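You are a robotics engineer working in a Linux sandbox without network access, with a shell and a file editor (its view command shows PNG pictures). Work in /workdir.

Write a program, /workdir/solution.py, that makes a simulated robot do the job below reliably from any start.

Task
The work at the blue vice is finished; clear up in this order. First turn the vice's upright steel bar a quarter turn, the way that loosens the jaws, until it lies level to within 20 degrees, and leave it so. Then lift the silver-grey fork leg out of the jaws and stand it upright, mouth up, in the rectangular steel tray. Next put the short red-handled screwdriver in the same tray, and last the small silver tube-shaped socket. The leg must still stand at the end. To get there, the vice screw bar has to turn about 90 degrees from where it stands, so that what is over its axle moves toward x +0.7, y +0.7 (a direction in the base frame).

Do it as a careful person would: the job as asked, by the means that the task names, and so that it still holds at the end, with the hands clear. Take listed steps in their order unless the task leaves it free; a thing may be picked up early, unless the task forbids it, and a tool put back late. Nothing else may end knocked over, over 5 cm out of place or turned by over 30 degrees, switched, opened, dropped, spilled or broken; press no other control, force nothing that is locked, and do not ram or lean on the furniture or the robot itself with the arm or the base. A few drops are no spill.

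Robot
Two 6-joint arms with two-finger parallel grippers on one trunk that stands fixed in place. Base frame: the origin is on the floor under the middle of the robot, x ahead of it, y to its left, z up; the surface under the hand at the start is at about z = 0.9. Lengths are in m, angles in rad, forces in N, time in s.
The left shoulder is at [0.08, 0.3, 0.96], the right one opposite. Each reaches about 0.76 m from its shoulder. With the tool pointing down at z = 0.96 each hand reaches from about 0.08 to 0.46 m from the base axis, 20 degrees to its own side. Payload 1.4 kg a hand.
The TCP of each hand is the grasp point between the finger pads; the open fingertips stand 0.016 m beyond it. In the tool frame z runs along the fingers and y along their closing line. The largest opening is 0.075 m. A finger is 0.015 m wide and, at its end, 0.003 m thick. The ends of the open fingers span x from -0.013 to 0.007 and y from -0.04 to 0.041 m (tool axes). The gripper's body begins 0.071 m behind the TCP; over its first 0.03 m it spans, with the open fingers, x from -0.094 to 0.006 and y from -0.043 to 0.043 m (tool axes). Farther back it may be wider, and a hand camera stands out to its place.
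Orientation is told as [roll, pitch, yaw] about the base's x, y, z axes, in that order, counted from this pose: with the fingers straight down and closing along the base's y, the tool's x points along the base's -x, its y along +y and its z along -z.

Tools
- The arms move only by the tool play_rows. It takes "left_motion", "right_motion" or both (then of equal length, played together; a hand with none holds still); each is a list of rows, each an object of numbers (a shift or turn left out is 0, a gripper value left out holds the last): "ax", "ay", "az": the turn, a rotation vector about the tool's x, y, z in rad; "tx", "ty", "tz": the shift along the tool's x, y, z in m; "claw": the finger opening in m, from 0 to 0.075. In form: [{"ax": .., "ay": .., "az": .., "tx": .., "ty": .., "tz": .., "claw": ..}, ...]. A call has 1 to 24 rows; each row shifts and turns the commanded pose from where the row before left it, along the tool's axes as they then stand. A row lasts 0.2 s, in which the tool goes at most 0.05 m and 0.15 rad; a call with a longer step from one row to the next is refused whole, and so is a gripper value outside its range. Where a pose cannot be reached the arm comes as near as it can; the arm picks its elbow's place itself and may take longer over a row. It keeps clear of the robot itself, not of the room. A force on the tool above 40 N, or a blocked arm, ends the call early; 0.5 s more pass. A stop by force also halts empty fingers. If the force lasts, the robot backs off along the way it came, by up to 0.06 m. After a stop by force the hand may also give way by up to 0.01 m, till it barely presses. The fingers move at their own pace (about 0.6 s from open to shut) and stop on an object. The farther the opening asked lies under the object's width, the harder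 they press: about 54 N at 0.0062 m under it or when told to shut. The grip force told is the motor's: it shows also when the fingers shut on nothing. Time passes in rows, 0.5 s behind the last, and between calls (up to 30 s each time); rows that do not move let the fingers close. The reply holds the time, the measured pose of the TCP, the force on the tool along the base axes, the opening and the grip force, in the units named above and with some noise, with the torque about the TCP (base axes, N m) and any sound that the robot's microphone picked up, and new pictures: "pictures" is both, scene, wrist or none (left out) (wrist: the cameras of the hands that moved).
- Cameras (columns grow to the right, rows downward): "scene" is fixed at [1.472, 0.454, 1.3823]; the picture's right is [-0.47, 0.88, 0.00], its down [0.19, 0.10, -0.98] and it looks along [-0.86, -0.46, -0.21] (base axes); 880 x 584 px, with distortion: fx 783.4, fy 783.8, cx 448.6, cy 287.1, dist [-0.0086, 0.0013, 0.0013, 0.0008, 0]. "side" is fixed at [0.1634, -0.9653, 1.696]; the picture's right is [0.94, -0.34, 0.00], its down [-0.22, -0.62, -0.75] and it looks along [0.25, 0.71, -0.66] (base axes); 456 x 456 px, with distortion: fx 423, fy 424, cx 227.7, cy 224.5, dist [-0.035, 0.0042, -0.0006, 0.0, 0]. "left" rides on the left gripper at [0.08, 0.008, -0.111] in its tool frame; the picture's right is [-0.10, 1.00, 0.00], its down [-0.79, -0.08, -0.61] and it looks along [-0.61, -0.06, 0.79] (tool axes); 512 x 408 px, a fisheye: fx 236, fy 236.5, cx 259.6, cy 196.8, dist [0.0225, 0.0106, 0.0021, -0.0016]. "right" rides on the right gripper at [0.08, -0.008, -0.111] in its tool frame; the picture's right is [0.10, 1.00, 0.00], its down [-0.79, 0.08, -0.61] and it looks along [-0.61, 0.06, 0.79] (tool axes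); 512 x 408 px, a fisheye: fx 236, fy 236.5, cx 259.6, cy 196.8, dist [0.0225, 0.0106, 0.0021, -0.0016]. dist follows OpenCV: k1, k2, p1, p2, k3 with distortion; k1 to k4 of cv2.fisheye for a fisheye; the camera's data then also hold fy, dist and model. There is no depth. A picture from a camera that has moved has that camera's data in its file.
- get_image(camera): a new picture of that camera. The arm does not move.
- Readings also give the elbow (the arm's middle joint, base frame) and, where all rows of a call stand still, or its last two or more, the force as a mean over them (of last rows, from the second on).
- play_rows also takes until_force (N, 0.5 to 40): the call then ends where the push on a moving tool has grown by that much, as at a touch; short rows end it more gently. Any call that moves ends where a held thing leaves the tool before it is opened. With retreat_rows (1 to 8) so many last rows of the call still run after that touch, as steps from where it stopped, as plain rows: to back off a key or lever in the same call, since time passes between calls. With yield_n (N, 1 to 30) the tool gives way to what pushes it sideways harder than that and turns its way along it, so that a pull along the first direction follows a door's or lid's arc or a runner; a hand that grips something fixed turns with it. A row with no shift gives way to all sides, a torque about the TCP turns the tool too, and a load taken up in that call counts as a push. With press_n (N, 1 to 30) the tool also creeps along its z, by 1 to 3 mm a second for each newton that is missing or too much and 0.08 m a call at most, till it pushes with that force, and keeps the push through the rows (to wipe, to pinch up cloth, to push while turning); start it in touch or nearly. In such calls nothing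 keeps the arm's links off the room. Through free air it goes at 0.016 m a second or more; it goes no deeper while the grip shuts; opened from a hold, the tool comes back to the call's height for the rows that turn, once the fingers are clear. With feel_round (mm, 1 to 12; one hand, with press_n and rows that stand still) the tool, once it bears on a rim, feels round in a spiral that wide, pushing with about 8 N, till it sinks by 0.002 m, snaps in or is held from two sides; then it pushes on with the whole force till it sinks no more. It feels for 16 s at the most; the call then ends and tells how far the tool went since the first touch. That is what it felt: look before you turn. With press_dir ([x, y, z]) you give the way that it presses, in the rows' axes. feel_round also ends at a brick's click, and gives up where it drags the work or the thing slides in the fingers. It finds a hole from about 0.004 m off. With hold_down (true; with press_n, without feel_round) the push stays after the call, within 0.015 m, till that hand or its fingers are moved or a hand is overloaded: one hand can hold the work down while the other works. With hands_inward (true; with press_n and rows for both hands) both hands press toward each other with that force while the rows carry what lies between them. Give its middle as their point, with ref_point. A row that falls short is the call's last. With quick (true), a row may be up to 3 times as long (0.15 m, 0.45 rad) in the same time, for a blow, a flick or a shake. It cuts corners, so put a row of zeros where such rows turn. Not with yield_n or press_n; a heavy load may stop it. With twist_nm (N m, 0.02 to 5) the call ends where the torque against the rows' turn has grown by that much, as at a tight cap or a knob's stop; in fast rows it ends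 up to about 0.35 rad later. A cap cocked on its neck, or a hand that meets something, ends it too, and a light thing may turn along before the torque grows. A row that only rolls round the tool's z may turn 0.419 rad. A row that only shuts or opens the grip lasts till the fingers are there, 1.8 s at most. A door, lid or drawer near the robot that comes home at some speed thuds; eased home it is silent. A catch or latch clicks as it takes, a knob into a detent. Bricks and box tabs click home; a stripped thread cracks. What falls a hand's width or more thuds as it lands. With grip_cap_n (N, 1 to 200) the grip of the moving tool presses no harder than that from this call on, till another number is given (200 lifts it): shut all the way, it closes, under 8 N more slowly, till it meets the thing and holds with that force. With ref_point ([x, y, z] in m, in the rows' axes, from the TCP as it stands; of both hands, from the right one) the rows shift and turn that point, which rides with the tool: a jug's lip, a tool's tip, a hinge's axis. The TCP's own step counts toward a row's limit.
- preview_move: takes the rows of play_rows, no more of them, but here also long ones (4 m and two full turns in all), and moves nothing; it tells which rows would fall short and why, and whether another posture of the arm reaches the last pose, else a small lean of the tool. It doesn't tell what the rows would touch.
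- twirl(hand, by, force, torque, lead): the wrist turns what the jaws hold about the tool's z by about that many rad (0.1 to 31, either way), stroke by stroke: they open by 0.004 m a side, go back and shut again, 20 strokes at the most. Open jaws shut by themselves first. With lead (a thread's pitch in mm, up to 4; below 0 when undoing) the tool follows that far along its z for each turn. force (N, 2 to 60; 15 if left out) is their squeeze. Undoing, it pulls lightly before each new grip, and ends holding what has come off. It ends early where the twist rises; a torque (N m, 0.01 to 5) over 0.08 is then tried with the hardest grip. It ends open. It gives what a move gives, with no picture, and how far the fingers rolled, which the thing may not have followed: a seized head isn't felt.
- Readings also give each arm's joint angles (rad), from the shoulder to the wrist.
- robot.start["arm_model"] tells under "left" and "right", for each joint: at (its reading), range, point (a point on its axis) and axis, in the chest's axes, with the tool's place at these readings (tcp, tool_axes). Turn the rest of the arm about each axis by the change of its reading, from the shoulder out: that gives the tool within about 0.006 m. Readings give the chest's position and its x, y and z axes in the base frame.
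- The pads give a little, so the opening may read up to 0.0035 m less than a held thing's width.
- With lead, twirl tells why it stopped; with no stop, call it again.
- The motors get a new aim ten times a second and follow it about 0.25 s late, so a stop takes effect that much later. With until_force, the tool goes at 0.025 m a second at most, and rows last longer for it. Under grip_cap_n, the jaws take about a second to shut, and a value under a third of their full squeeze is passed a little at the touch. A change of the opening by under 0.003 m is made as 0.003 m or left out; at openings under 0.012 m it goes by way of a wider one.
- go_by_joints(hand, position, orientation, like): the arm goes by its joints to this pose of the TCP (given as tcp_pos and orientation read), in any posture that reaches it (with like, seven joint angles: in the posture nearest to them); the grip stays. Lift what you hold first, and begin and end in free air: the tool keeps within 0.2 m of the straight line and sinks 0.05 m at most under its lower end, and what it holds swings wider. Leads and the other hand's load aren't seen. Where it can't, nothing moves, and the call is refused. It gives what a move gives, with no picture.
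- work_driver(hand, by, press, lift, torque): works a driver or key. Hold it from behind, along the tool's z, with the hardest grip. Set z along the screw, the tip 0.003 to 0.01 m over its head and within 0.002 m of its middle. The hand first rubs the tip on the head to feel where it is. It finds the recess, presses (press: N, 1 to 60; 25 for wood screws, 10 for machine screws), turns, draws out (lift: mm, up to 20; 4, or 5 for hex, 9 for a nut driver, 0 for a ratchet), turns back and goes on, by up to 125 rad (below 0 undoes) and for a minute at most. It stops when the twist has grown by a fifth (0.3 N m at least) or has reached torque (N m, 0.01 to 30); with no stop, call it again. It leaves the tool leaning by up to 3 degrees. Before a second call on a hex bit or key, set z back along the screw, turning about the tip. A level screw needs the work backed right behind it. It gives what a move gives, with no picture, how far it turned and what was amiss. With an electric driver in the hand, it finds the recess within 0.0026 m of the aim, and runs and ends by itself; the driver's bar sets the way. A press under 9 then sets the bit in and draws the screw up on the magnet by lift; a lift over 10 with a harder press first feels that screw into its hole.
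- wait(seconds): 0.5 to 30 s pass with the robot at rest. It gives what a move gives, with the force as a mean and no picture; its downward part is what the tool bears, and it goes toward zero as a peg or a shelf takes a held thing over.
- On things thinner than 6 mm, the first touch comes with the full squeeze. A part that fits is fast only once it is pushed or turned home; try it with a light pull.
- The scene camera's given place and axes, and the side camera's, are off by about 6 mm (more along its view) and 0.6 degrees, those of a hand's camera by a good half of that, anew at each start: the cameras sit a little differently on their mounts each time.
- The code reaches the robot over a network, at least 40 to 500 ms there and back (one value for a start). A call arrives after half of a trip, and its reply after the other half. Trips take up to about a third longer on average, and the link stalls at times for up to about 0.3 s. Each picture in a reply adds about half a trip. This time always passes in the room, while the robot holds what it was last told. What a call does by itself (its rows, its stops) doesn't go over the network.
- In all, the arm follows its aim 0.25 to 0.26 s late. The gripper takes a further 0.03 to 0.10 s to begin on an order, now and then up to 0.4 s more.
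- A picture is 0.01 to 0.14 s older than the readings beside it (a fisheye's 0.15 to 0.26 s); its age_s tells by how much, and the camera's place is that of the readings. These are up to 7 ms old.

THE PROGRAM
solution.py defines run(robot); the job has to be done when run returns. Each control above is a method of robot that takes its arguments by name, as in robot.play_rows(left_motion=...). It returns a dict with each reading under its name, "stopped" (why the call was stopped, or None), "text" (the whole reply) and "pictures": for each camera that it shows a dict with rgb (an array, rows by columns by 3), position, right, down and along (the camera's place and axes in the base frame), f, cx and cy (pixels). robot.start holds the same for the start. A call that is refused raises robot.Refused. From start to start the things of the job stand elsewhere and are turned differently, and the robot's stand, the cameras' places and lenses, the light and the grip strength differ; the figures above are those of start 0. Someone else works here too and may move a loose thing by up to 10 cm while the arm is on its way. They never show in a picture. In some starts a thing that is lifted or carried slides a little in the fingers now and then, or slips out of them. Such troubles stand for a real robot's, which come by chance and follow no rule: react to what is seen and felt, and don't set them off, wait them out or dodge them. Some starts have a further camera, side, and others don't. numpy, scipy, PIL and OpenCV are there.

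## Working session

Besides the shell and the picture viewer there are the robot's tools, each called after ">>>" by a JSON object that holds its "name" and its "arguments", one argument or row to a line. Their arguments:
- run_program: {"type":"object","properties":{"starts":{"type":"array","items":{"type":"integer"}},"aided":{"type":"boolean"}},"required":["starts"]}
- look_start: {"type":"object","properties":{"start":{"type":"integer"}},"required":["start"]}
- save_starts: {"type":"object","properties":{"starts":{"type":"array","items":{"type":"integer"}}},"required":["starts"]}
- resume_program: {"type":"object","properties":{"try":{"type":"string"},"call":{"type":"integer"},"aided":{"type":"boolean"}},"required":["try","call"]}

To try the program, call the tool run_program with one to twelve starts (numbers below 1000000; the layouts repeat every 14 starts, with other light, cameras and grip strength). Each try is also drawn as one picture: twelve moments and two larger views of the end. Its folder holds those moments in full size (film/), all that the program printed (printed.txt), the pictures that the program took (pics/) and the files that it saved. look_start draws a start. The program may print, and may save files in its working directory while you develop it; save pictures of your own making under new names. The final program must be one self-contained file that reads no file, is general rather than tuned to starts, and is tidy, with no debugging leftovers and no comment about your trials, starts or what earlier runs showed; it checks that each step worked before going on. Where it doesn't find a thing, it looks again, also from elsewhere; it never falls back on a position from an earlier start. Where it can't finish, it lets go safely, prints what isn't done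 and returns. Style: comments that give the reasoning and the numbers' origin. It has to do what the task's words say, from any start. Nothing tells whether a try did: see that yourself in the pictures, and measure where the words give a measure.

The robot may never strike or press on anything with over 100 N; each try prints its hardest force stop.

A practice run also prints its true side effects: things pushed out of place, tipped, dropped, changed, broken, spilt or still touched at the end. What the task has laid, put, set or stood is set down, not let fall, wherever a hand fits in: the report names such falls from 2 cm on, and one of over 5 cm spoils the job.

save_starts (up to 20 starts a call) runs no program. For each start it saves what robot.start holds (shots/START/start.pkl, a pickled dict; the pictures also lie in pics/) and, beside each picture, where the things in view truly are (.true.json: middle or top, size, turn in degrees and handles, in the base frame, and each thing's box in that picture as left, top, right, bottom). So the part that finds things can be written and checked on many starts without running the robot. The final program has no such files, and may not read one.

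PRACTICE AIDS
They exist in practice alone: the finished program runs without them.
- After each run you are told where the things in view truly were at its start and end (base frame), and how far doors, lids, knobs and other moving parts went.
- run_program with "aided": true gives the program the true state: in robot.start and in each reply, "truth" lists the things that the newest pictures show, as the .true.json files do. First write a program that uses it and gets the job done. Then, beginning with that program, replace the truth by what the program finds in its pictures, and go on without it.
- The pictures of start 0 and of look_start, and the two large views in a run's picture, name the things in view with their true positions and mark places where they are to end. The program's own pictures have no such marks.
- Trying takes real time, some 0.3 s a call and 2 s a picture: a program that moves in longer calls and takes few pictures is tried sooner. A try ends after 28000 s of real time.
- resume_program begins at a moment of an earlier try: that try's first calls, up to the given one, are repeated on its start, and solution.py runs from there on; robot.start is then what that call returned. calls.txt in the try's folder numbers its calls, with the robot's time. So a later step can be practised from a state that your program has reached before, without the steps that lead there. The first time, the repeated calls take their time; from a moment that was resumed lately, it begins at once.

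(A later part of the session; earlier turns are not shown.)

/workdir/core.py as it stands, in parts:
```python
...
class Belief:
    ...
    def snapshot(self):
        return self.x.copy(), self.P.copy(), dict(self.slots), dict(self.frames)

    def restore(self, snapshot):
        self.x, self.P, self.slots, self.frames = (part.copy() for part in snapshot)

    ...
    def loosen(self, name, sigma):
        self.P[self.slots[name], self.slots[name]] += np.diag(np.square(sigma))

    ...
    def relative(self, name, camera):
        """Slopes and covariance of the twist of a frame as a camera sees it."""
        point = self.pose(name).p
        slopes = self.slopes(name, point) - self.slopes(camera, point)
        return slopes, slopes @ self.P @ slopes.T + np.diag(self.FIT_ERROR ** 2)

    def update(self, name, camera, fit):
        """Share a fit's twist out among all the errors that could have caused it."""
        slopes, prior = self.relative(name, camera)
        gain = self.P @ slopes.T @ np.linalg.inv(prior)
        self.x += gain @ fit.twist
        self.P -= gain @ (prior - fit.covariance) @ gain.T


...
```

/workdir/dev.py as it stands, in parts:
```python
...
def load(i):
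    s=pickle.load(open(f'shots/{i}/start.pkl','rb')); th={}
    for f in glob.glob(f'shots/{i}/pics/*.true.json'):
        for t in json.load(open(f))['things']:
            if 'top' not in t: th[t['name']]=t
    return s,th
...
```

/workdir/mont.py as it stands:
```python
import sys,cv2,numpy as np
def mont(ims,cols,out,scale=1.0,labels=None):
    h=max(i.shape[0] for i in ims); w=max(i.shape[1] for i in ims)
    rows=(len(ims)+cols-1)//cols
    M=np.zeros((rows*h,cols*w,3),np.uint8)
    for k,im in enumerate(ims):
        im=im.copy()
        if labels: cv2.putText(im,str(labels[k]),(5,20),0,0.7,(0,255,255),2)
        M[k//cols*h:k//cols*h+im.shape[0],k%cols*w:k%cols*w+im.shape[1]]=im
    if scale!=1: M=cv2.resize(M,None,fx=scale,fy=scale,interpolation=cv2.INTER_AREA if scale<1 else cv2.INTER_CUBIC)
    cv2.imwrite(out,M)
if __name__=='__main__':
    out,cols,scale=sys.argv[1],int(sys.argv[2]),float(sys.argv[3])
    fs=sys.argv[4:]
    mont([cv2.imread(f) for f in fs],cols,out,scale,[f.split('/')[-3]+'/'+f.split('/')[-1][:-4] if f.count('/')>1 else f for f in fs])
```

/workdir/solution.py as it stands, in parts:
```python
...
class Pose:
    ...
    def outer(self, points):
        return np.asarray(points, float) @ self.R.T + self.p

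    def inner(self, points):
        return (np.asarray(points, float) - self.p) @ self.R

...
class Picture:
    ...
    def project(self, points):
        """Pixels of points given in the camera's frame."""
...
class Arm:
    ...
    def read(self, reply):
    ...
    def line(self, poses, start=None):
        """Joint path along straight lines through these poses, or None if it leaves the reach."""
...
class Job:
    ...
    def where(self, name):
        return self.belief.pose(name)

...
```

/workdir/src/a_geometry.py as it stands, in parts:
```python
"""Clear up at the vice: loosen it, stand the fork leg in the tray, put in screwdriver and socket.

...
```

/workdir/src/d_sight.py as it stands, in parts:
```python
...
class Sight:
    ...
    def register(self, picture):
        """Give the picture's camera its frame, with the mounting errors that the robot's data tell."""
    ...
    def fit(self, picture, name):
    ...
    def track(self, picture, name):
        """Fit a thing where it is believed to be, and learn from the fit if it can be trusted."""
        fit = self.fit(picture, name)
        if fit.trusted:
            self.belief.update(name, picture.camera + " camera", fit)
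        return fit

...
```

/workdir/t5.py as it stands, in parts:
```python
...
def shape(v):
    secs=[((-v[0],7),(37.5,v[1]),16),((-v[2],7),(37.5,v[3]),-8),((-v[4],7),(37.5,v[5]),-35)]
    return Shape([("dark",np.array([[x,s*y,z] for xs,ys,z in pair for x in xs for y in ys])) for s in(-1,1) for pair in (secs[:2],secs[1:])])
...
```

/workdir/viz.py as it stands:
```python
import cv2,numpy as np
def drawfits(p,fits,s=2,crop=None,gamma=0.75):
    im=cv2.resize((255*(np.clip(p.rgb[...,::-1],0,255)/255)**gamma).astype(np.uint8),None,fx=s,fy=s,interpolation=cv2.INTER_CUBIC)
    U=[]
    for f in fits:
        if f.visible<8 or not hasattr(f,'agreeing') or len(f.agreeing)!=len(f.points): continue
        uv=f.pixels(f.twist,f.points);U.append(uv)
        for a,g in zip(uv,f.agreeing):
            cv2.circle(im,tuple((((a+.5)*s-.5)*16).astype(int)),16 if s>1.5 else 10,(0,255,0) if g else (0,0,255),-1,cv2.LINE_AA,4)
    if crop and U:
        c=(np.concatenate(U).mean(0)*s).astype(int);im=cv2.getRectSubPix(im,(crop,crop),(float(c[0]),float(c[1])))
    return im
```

View /workdir/runs/004_start9/film.png

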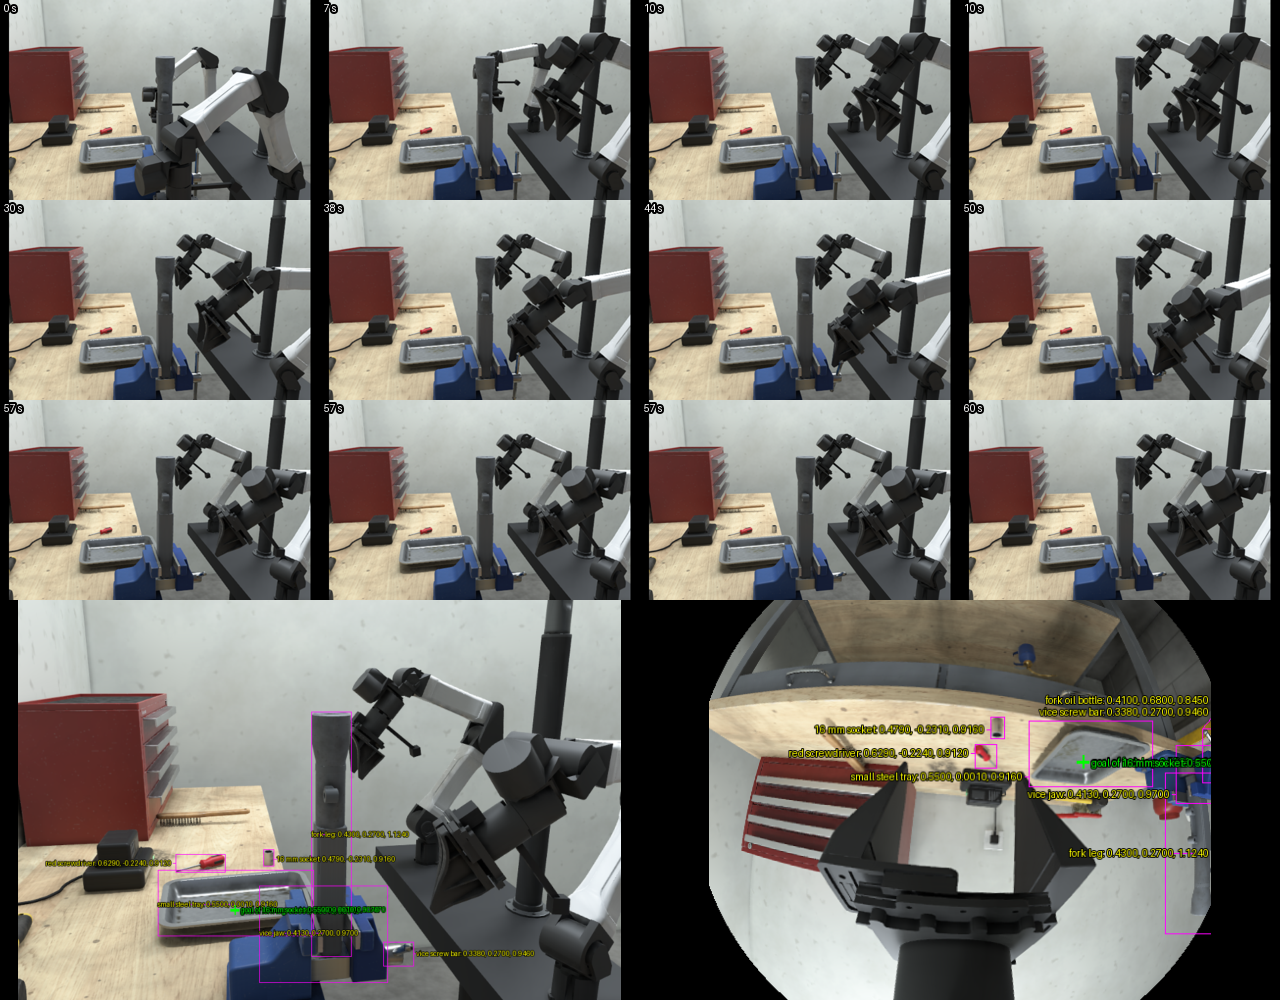

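```bash
cd /workdir && python - <<'E'
import cv2,numpy as np
from mont import mont
d='runs/004_start9/'
import json
ims=[]
for n in('019','024','027','029'):
    im=cv2.imread(d+f'pics/{n}_side.png');ims.append(im)
ims.append(cv2.imread(d+'v010_left.jpg'));ims.append(cv2.imread(d+'v029_left.jpg'))
mont([cv2.resize(i,(800,int(800*i.shape[0]/i.shape[1])),interpolation=cv2.INTER_CUBIC) for i in ims[2:]],2,'tmp/a.png')
E
```

```text
(no output)
```

View /workdir/tmp/a.png

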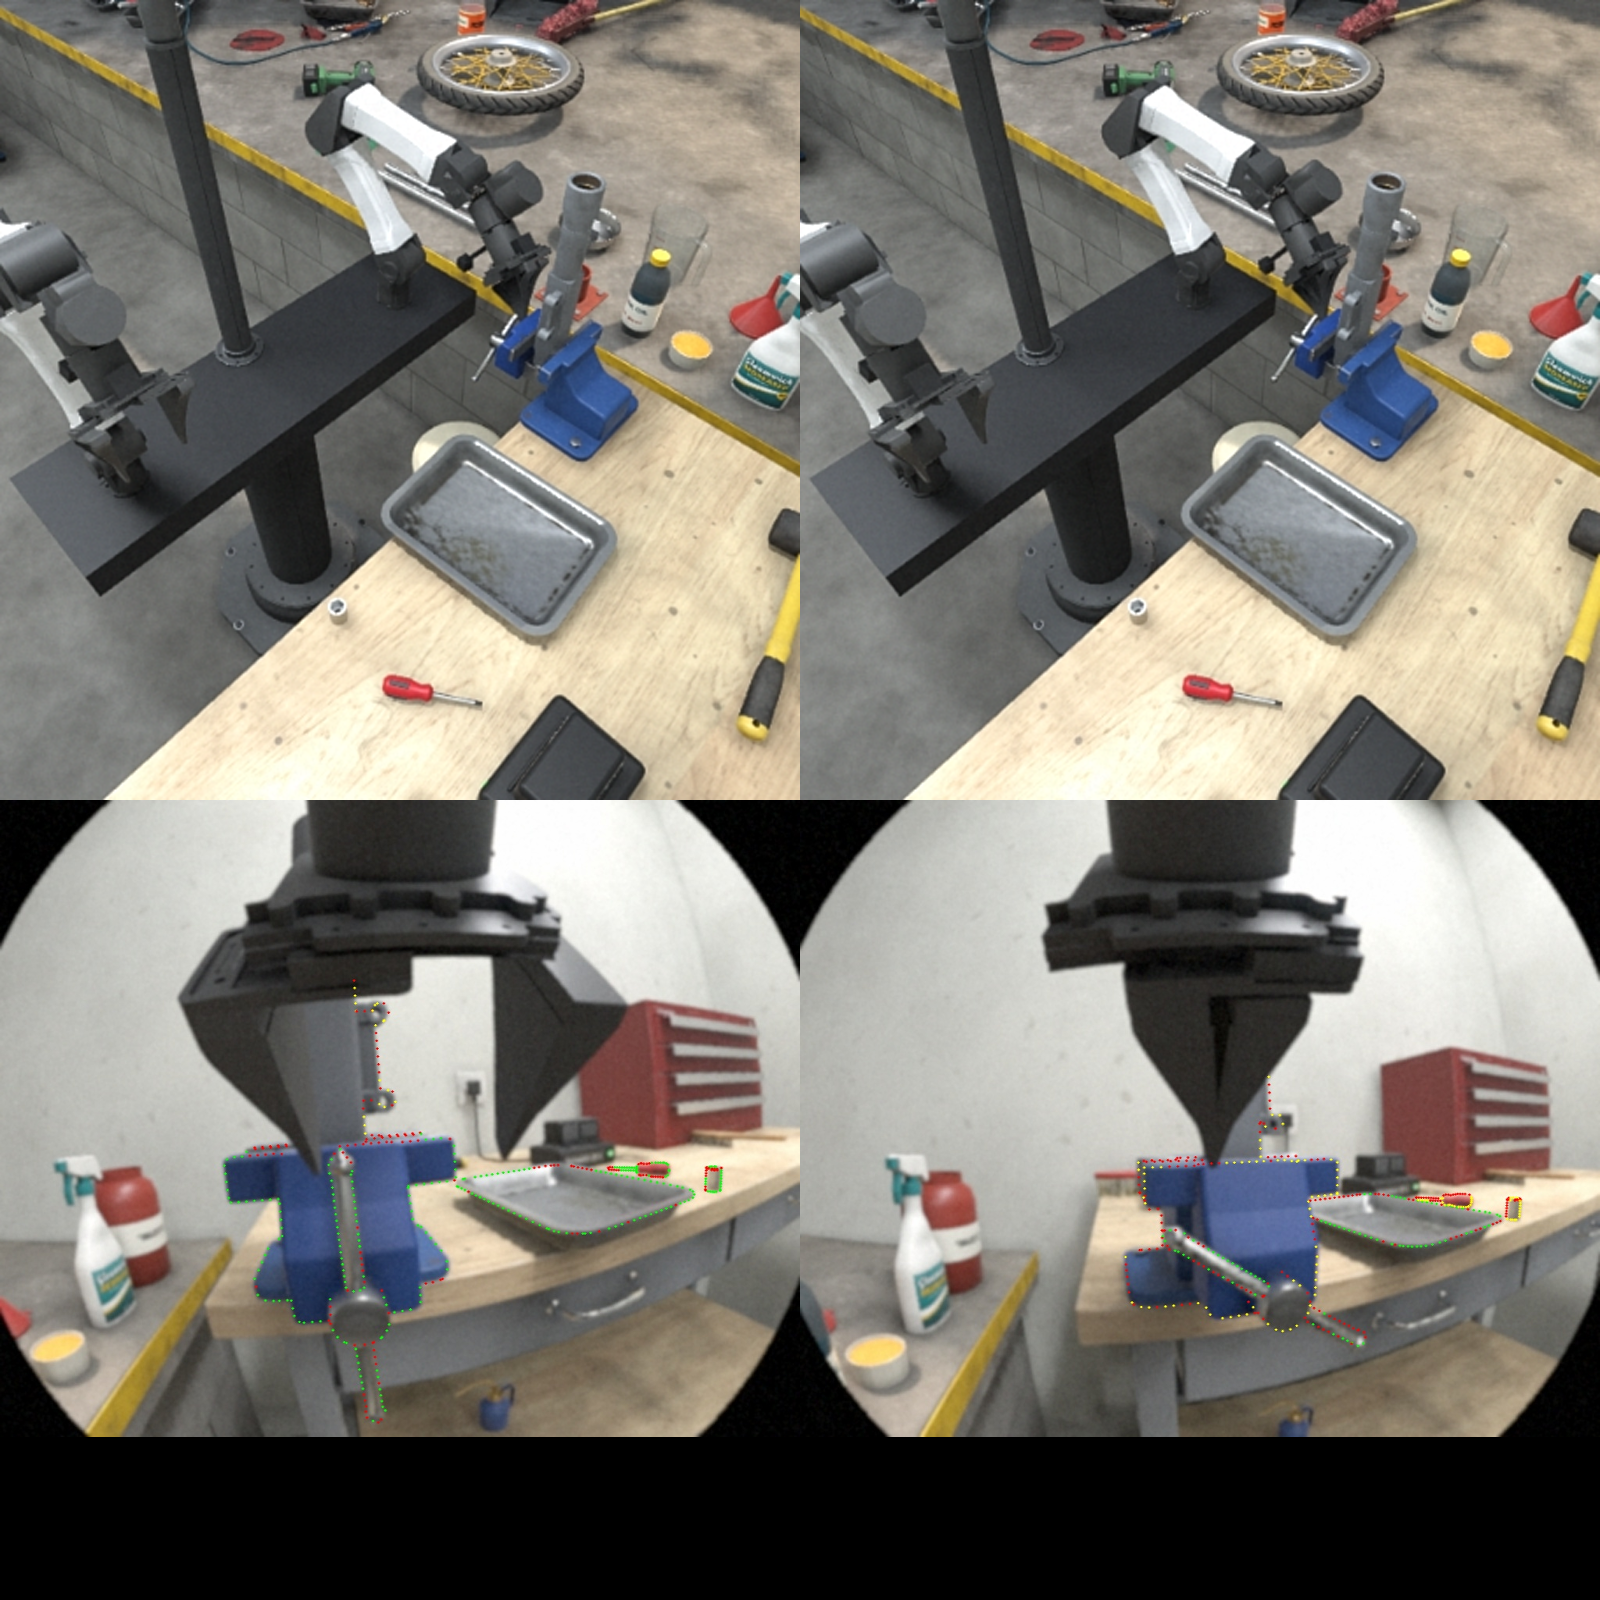

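```bash
cd /workdir && cat > replay.py <<'E'
"""replay(run_dir, hook): feeds the recorded replies to the solution.py of that run (or the given source)."""
import pickle,cv2,os,sys,numpy as np
class Stop(BaseException): pass
def unpack(r):
    r=dict(r);r['pictures']={c:dict(p,rgb=cv2.imdecode(p['rgb'],1)) for c,p in r['pictures'].items()};return r
def replay(d,hook=None,src=None,until=None):
    rec=pickle.load(open(d+'/rec.pkl','rb'));code=open(src or d+'/solution.py').read();os.makedirs('/workdir/tmp/rp',exist_ok=True);os.chdir('/workdir/tmp/rp')
    for f in os.listdir('.'): os.remove(f)
    G={'__name__':'sol'};exec(compile(code,'sol','exec'),G)
    class R:
        Refused=type('Refused',(Exception,),{});start=unpack(rec[0][2]);i=0
        def __getattr__(s,name):
            def call(**kw):
                if hook: hook(G,G['_S']['job'],s.i,unpack(rec[s.i][2]))
                s.i+=1
                if s.i>=len(rec) or s.i==until or rec[s.i][0]!=name: raise Stop
                return unpack(rec[s.i][2])
            return call
    try: G['run'](R())
    except Stop: pass
    os.chdir('/workdir');return G,G['_S']['job']
E
cat > t7.py <<'E'
from replay import *
from mont import mont
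ims=[]
def hook(G,job,i,r):
    if i in(14,20,22,24):
        arm=job.arms[0];v=job.where('vice');t=arm.pose
        print(i,v.inner(t.p)*1000,v.inner(t.outer([.007,0,.016]))*1000,v.inner(t.outer([-.007,0,.016]))*1000,job.belief['left arm'][:6]*57.3,job.belief['left arm'][6:]*1000,job.belief['left camera'][:3]*1000)
        p=G['Picture']('side',r['pictures']['side']);c=job.where('side camera');s=8
        im=cv2.resize((255*(r['pictures']['side']['rgb'][...,::-1]/255)**.6).astype(np.uint8),None,fx=s,fy=s,interpolation=cv2.INTER_CUBIC)
        for e in G['FINGERS'].edges:
            X=e[1:7].reshape(2,3).copy();X[:,1]-=np.sign(X[:,1])*.0375;u=((p.project(c.inner(t.outer(X)))+.5)*s).astype(int);cv2.line(im,tuple(u[0]),tuple(u[1]),(0,255,0),1)
        ims.append(cv2.getRectSubPix(im,(700,700),(float(u[0][0]),float(u[0][1]+50))))
replay('/workdir/runs/004_start9',hook);mont(ims,2,'tmp/a.png')
E
python t7.py
```

```text
14 [-89.7  -4.1 106.5] [-82.1  -5.4  90.8] [-73.1  -6.2 101.5] [-0.4  0.1  0.1  0.4  0.3 -0.9] [ 3.2 -0.  -0.8] [4.9 6.  0.1]
20 [-89.5  36.3  96.8] [-81.7  35.1  81.2] [-72.8  34.2  92. ] [-0.4  0.1  0.1  0.4  0.3 -0.9] [ 3.2 -0.  -0.8] [4.9 6.  0.1]
22 [-89.4  42.   91.2] [-81.4  40.5  75.8] [-72.7  39.7  86.8] [-0.4  0.1  0.1  0.4  0.3 -0.9] [ 3.2 -0.  -0.8] [4.9 6.  0.1]
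24 [-89.   43.6  87.7] [-80.5  41.5  72.5] [-72.2  40.7  83.8] [-0.4  0.1  0.1  0.4  0.3 -0.9] [ 3.2 -0.  -0.8] [4.9 6.  0.1]
54.522288225326925
```

View /workdir/tmp/a.png

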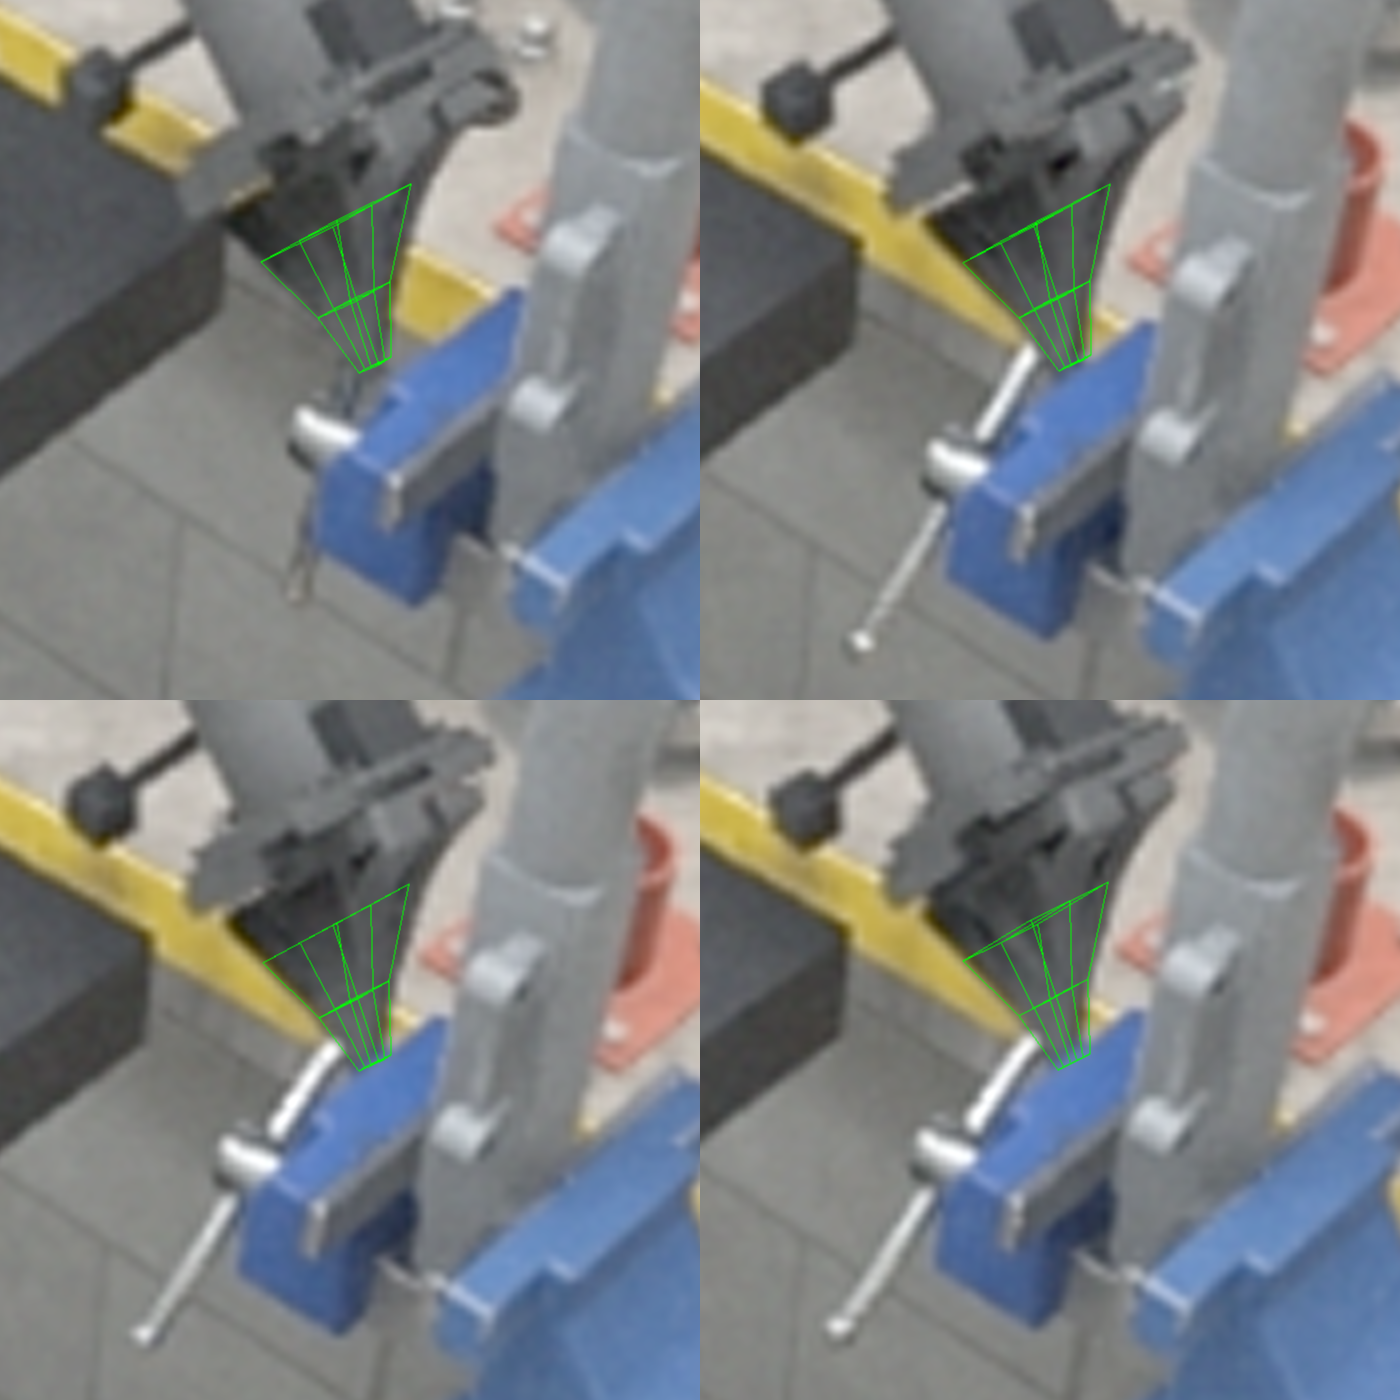

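```bash
cd /workdir && cat > t8.py <<'E'
from replay import *
from mont import mont
from viz import *
ims=[]
def hook(G,job,i,r):
    if i==28:
        p=job.sight.register(G['Picture']('left',r['pictures']['left']));b=job.belief
        print(np.sqrt(np.diag(b.relative('vice','left camera')[1]))*[1e3,1e3,1e3,57,57,57])
        sn=b.snapshot()
        for k in(0,1):
            if k: b.loosen('left',G['spread'](.005,.02))
            F=[job.sight.fit(p,'vice')];b.update('vice','left camera',F[0]);F+=[job.sight.track(p,n) for n in('tray','screwdriver','socket')]
            print([(round(f.share,2),(f.twist*[1e3,1e3,1e3,57,57,57]).round(1).tolist()) for f in F],b['left']*[1e3,1e3,1e3,57,57,57])
            ims.append(drawfits(p,F,4)[::-1,::-1][800:1500,350:1950]);b.restore(sn)
replay('/workdir/runs/004_start9',hook);mont(ims,1,'tmp/a.png')
E
python t8.py
```

```text
[3.4 4.  3.4 0.6 0.5 0.5]
[(np.float64(0.5), [0.0, 3.3, -1.5, 0.3, -0.2, 0.2]), (np.float64(0.66), [-0.1, 0.6, -1.2, 0.1, -0.1, -0.0]), (np.float64(0.46), [-1.2, -0.5, -0.1, -0.0, 0.0, -0.1]), (np.float64(0.43), [-1.7, -0.2, -0.7, 0.1, 0.0, -0.1])] [ 0.3 -0.8  0.9 -0.1  0.  -0.1]
[(np.float64(0.54), [0.4, 4.1, -1.3, 0.7, -0.4, 0.5]), (np.float64(0.67), [-0.1, 0.2, -0.1, -0.0, -0.2, -0.1]), (np.float64(0.39), [-2.8, -1.1, 0.2, -0.0, 0.1, -0.3]), (np.float64(0.56), [-4.6, -0.7, -0.1, -0.0, 0.2, -0.4])] [ 1.3 -0.8  1.8 -0.6  0.5 -0.5]
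54.522288225326925
```

View /workdir/tmp/a.png

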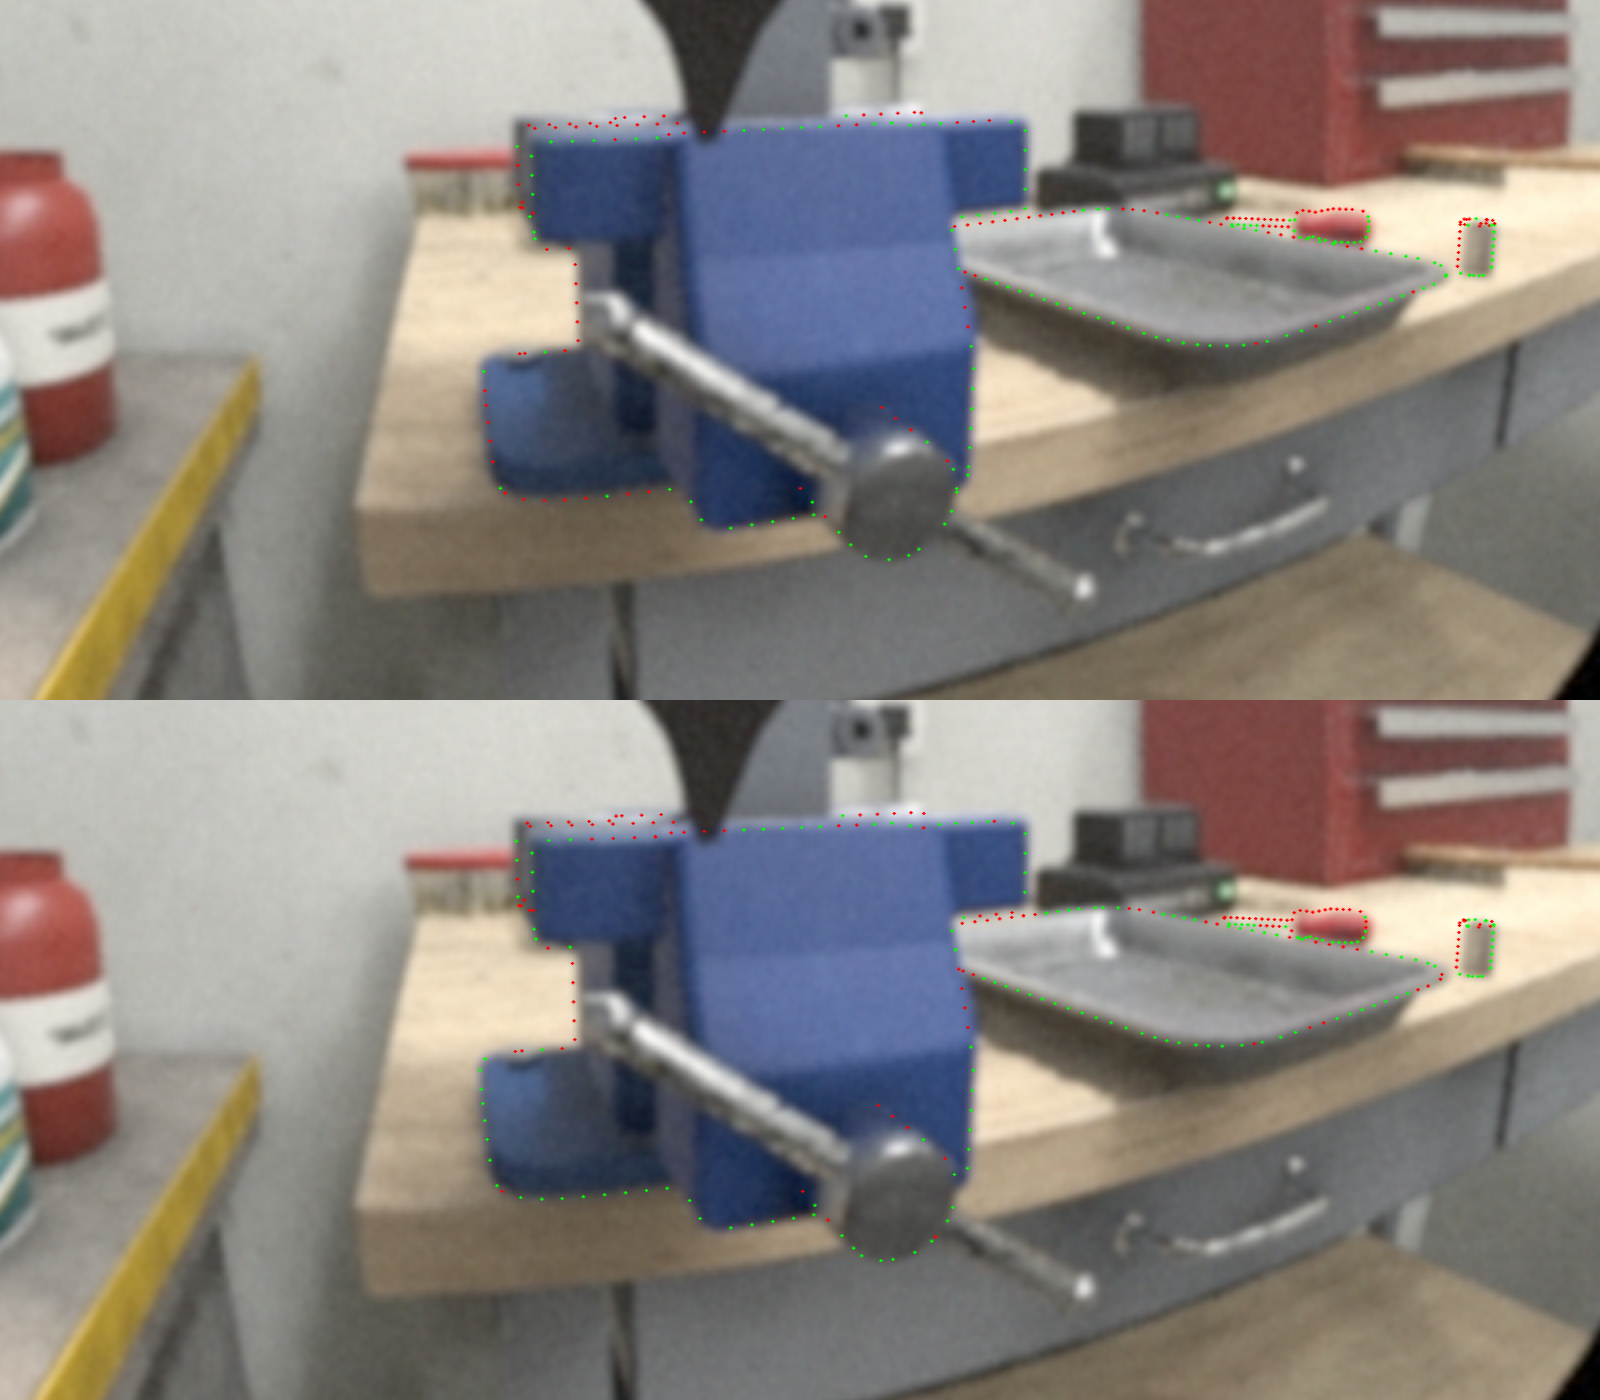

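```bash
cd /workdir && ls && wc -l src/*.py dbg.py && cat build.sh && cat src/a_geometry.py
```

```text
base.py
build.sh
core.py
dbg.py
dev.py
errfit.py
errfit2.py
errfit3.py
exp1.py
exp2.py
fit0.py
lay.py
model0.py
mont.py
motion0.py
optmodel.py
optmodel2.py
pics
replay.py
runs
shots
solution.py
src
start0
summ.py
t1.py
t2.py
t3.py
t4.py
t5.py
t6.py
t7.py
t8.py
tmp
viz.py
  251 src/a_geometry.py
  174 src/b_vision.py
  152 src/c_arm.py
  204 src/d_sight.py
  123 src/e_motion.py
  137 src/f_job.py
   67 dbg.py
 1108 total
#!/bin/bash
cd /workdir; cat src/[a-z]_*.py > core.py
if [ "$1" = final ]; then cp core.py solution.py; else cat core.py dbg.py > solution.py; fi
python -c "import ast;ast.parse(open('solution.py').read())"
"""Clear up at the vice: loosen it, stand the fork leg in the tray, put in screwdriver and socket.

The hands truly lie up to 6 degrees and 2 cm from where they are read, so nothing is aimed by the
readings alone.  Simple solid models of the things are fitted to the edges in the pictures, and one
Kalman filter turns these fits into the places of the things and the errors of arms and cameras.
Every step looks again just before it touches anything, and looks afterwards whether it worked.

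Units are m, rad and N; only the solid models are written in mm.
"""
import itertools

import cv2
import numpy as np
from scipy.spatial import ConvexHull
from scipy.spatial.transform import Rotation

BENCH = 0.9  # height of the work surface, from the robot's data
DEG = np.pi / 180
UP = np.array([0.0, 0.0, 1.0])
TOOL_DOWN = np.diag([-1.0, 1.0, -1.0])  # the tool's axes at roll = pitch = yaw = 0


class GiveUp(Exception):
    """The job can't be finished; the text tells why."""


# ------------------------------------------------------------------------------------- geometry

def turn(vector):
    """Rotation matrix of a rotation vector."""
    return cv2.Rodrigues(np.asarray(vector, float))[0]


def turn_vector(matrix):
    return Rotation.from_matrix(matrix).as_rotvec()


def norm(v):
    return np.linalg.norm(v, axis=-1)


def unit(v):
    return v / norm(v)[..., None]


def bearing(v):
    """Direction of a vector about the vertical."""
    return np.arctan2(v[1], v[0])


def wrap(angle, period=2 * np.pi):
    return (angle + period / 2) % period - period / 2


def tool_axes(heading, tilt, roll=0.0):
    """The fingers swung from straight down by tilt toward heading, then rolled about themselves."""
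    return turn([0, 0, heading]) @ turn([0, -tilt, 0]) @ TOOL_DOWN @ turn([0, 0, roll])


class Pose:
    """A place p with axes R (in columns)."""

    def __init__(self, p=(0, 0, 0), R=np.eye(3)):
        self.p, self.R = np.array(p, float), R

    def __matmul__(self, other):
        return Pose(self.outer(other.p), self.R @ other.R)

    def inverse(self):
        return Pose(-self.p @ self.R, self.R.T)

    def outer(self, points):
        return np.asarray(points, float) @ self.R.T + self.p

    def inner(self, points):
        return (np.asarray(points, float) - self.p) @ self.R

    def shifted(self, shift):
        return Pose(self.p + shift, self.R)

    def nudged(self, twist):
        """Shifted by twist[:3] and turned about its own origin by twist[3:], in outer axes."""
        return Pose(self.p + twist[:3], turn(twist[3:]) @ self.R)

    def twist_to(self, other):
        return np.r_[other.p - self.p, turn_vector(other.R @ self.R.T)]

    @property
    def yaw(self):
        return bearing(self.R[:, 0])

    @property
    def lean(self):
        return np.arccos(min(self.R[2, 2], 1.0))


def lever(offset):
    """Matrix that carries a twist over to a point at this offset."""
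    carried = np.eye(6)
    carried[:3, 3:] = np.cross(offset, np.eye(3))
    return carried


# --------------------------------------------------------------------------------- solid models

class Shape:
    """A solid made of convex parts, each a colour name with its corner points in mm."""

    def __init__(self, parts):
        self.colours = np.array([colour for colour, _ in parts] + ["none"])
        corners = np.concatenate([points for _, points in parts]) / 1000
        self.middle, self.size = (corners.min(0) + corners.max(0)) / 2, norm(np.ptp(corners, axis=0))
        self.planes, edges = [], []
        for part, (_, points) in enumerate(parts):
            hull = ConvexHull(points / 1000)
            faces = hull.equations
            self.planes.append(np.unique(faces.round(6), axis=0))
            for face, neighbours in enumerate(hull.neighbors):
                for corner, other in enumerate(neighbours):
                    if other > face and faces[face, :3] @ faces[other, :3] < 0.9999:
                        ends = hull.points[np.delete(hull.simplices[face], corner)]
                        edges.append(np.r_[part, ends.ravel(), faces[face], faces[other]])
        self.edges = np.array(edges)

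    def distance(self, points):
        """A lower bound of each point's distance from the solid."""
        return np.min([(points @ e[:, :3].T + e[:, 3]).max(-1) for e in self.planes], axis=0)

    def cast(self, eye, rays):
        """For each part and ray, the multiple of the ray at which it enters the part."""
        depth = np.empty((len(self.planes), len(rays)))
        for part, e in enumerate(self.planes):
            slope = rays @ e[:, :3].T + 1e-12
            at = -(e[:, :3] @ eye + e[:, 3]) / slope
            enter = np.where(slope < 0, at, -np.inf).max(1)
            leave = np.where(slope > 0, at, np.inf).min(1)
            depth[part] = np.where((enter < leave) & (enter > 0), enter, np.inf)
        return depth

    def outline(self, eye, spacing):
        """Points on the visible outlines, spacing rad apart: place, normal, colour in and out."""
        edges = self.edges
        edges = edges[(edges[:, 7:11] @ np.r_[eye, 1]) * (edges[:, 11:] @ np.r_[eye, 1]) < 0]
        lengths = norm(unit(edges[:, 1:4] - eye) - unit(edges[:, 4:7] - eye)) / spacing
        marks = np.r_[0, np.cumsum(lengths)]
        steps = np.arange(0.5, marks[-1])
        index = np.searchsorted(marks, steps) - 1
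        edges, share = edges[index], (steps - marks[index]) / lengths[index]
        part, along = edges[:, 0].astype(int), edges[:, 4:7] - edges[:, 1:4]
        points = edges[:, 1:4] + along * share[:, None]
        normals = unit(np.cross(along, points - eye))
        normals *= np.sign((normals * (edges[:, 7:10] + edges[:, 11:14])).sum(1))[:, None]
        # An edge shows if a ray just inside it meets its own part first and one just outside it
        # meets another colour, no nearer (4 mm allow for parts that touch).
        reach = norm(points - eye)
        aside = normals * reach[:, None] * spacing / 6
        within, without = (self.cast(eye, points - eye + s * aside) for s in (-1, 1))
        behind = self.colours[np.where(np.isfinite(without.min(0)), without.argmin(0), -1)]
        shows = (np.isfinite(within.min(0)) & (within.argmin(0) == part)
                 & (behind != self.colours[part]) & (without.min(0) > 1 - 0.004 / reach))
        return points[shows], normals[shows], self.colours[part][shows], behind[shows]


def box(xs, ys, zs):
    return np.array(list(itertools.product(xs, ys, zs)), float)


def prism(profile, half_width):
    """An (x, z) profile drawn out along y."""
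    return np.array([[x, y, z] for x, z in profile for y in (-half_width, half_width)], float)


def slab(outline, bottom, top):
    return np.array([[x, y, z] for x, y in outline for z in (bottom, top)], float)


def lathe(profile, sides=20):
    """A (z, radius) profile spun about z."""
    angles = np.arange(sides) * 2 * np.pi / sides
    return np.array([[r * np.cos(a), r * np.sin(a), z] for z, r in profile for a in angles])


def lathe_x(profile, sides=14):
    return lathe(profile, sides)[:, [2, 0, 1]]


def padded(points, radius):
    """Corner points grown by a radius, which bevels the edges."""
    ways = np.array([way for way in itertools.product((-1, 0, 1), repeat=3) if np.abs(way).sum() in (1, 2)])
    return (points[:, None] + radius * unit(ways)).reshape(-1, 3)


def rounded(half_x, half_y, radius, steps=7):
    """Outline of a rectangle with round corners."""
    quarter = np.linspace(0, np.pi / 2, steps)
    return np.array([[sx * (half_x - radius + radius * np.cos(a)),
                      sy * (half_y - radius + radius * np.sin(a))]
                     for sx in (-1, 1) for sy in (-1, 1) for a in quarter])


# All sizes are those of the things themselves, measured in calibrated pictures.
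# Vice: the origin is on the bench under the clamped leg, x runs from the bar into the bench.
VICE = Shape([
    ("blue", slab(rounded(63.5, 83.8, 18.5, 4) + [76.8, 0], 0, 13)),
    ("blue", padded(box((36.5, 128.4), (-34, 34), (13, 63.7)), 7)),
    ("blue", padded(prism([(36.5, 63.7), (72, 63.7), (49.6, 118), (36.5, 118)], 34), 7)),
    ("blue", padded(prism([(-30, 33), (-70.7, 33), (-70.7, 64.6), (-48.5, 121), (-30, 121)], 33), 4)),
    ("blue", box((26.7, 44), (-70.6, 70.6), (98, 123.7))),
    ("blue", box((-44, -26.7), (-70.6, 70.6), (98, 123.7))),
    ("steel", box((19, 26.7), (-71, 71), (101, 123.8))),
    ("steel", box((-26.7, -19), (-71, 71), (101, 123.8))),
    ("steel", box((-30, 36), (-21.6, 21.6), (28, 62))),
    ("steel", lathe_x([(-104, 14.5), (-71, 14.5)]) + [0, 0, 46])])
JAW_TOP = 0.124
SLIDE_TOP = 0.062  # the clamped leg stands on the vice's slide
AXLE = np.array([-0.093, 0.0, 0.046])  # middle of the bar, in the vice's frame

BAR = Shape([("steel", lathe([(s * 14, 4.7), (s * 73, 4.7)], 12)) for s in (-1, 1)]
            + [("steel", lathe([(s * 71, 4.7), (s * 75, 6.2), (s * 83, 1)], 12)) for s in (-1, 1)])

# Leg: the origin is the grip point, on the round tube between the upper lug and the flare.
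GRIP_HEIGHT = 0.250
LEG = Shape([("steel", part - [0, 0, 1000 * GRIP_HEIGHT]) for part in (
    slab(rounded(19.4, 19.4, 4.2, 2), 0, 181),
    lathe([(181, 19), (264, 19)], 24),
    lathe([(264, 19), (291, 24.5), (324, 24.5)], 24),
    lathe_x([(-7, 7.8), (7, 7.8)]) + [0, 30, 227.3],
    lathe_x([(-7, 5.8), (7, 5.8)]) + [0, -38, 92.5],
    lathe_x([(-7, 5.8), (7, 5.8)]) + [0, -38, 156],
    box((-4, 4), (0, 31), (221.4, 233.4)),
    box((-4, 4), (-33.6, 0), (92.5, 156.7)))])

# Tray: only the rim's outer edge is modelled; the origin is on the bench, x is the short way.
TRAY_RIM, TRAY_FLOOR = np.array([0.1025, 0.1405]), np.array([0.0765, 0.1145])  # half sizes
TRAY_CORNER, FLOOR_HEIGHT, RIM_HEIGHT = 0.035, 0.004, 0.033
TRAY = Shape([("grey", 1000 * slab(rounded(*TRAY_RIM, TRAY_CORNER), RIM_HEIGHT - 0.002, RIM_HEIGHT))])

# Screwdriver: the origin is in the middle of the handle, x runs to the tip.
DRIVER = Shape([("red", lathe_x([(-28, 6), (-25, 10.5), (-19, 12), (0, 12), (14, 9)])),
                ("red", lathe_x([(14, 9), (22, 10.5), (28, 8)])),
                ("steel", lathe_x([(28, 2.5), (82, 2.5)], 8))])

# Socket: the origin is in its middle.  Its side mirrors the bench; the rim and hole show best.
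SOCKET = Shape([("steel", lathe([(-16, 11.5), (15, 11.5)])),
                ("grey", lathe([(15, 11.5), (16, 11.5)])),
                ("dark", lathe([(16, 8.5), (16.2, 8.5)]))])

# The wide open fingers in the tool's frame, as cross-sections at the tip and 24 and 51 mm from it.
FINGER_SECTIONS = [box((-5.5, 7), (37.5, 40.6), [16]), box((-18, 7), (37.5, 45.5), [-8]),
                   box((-39, 7), (37.5, 56.3), [-35])]
FINGERS = Shape([("dark", np.concatenate(FINGER_SECTIONS[i:i + 2]) * [1, s, 1]) for i in (0, 1) for s in (-1, 1)])
```

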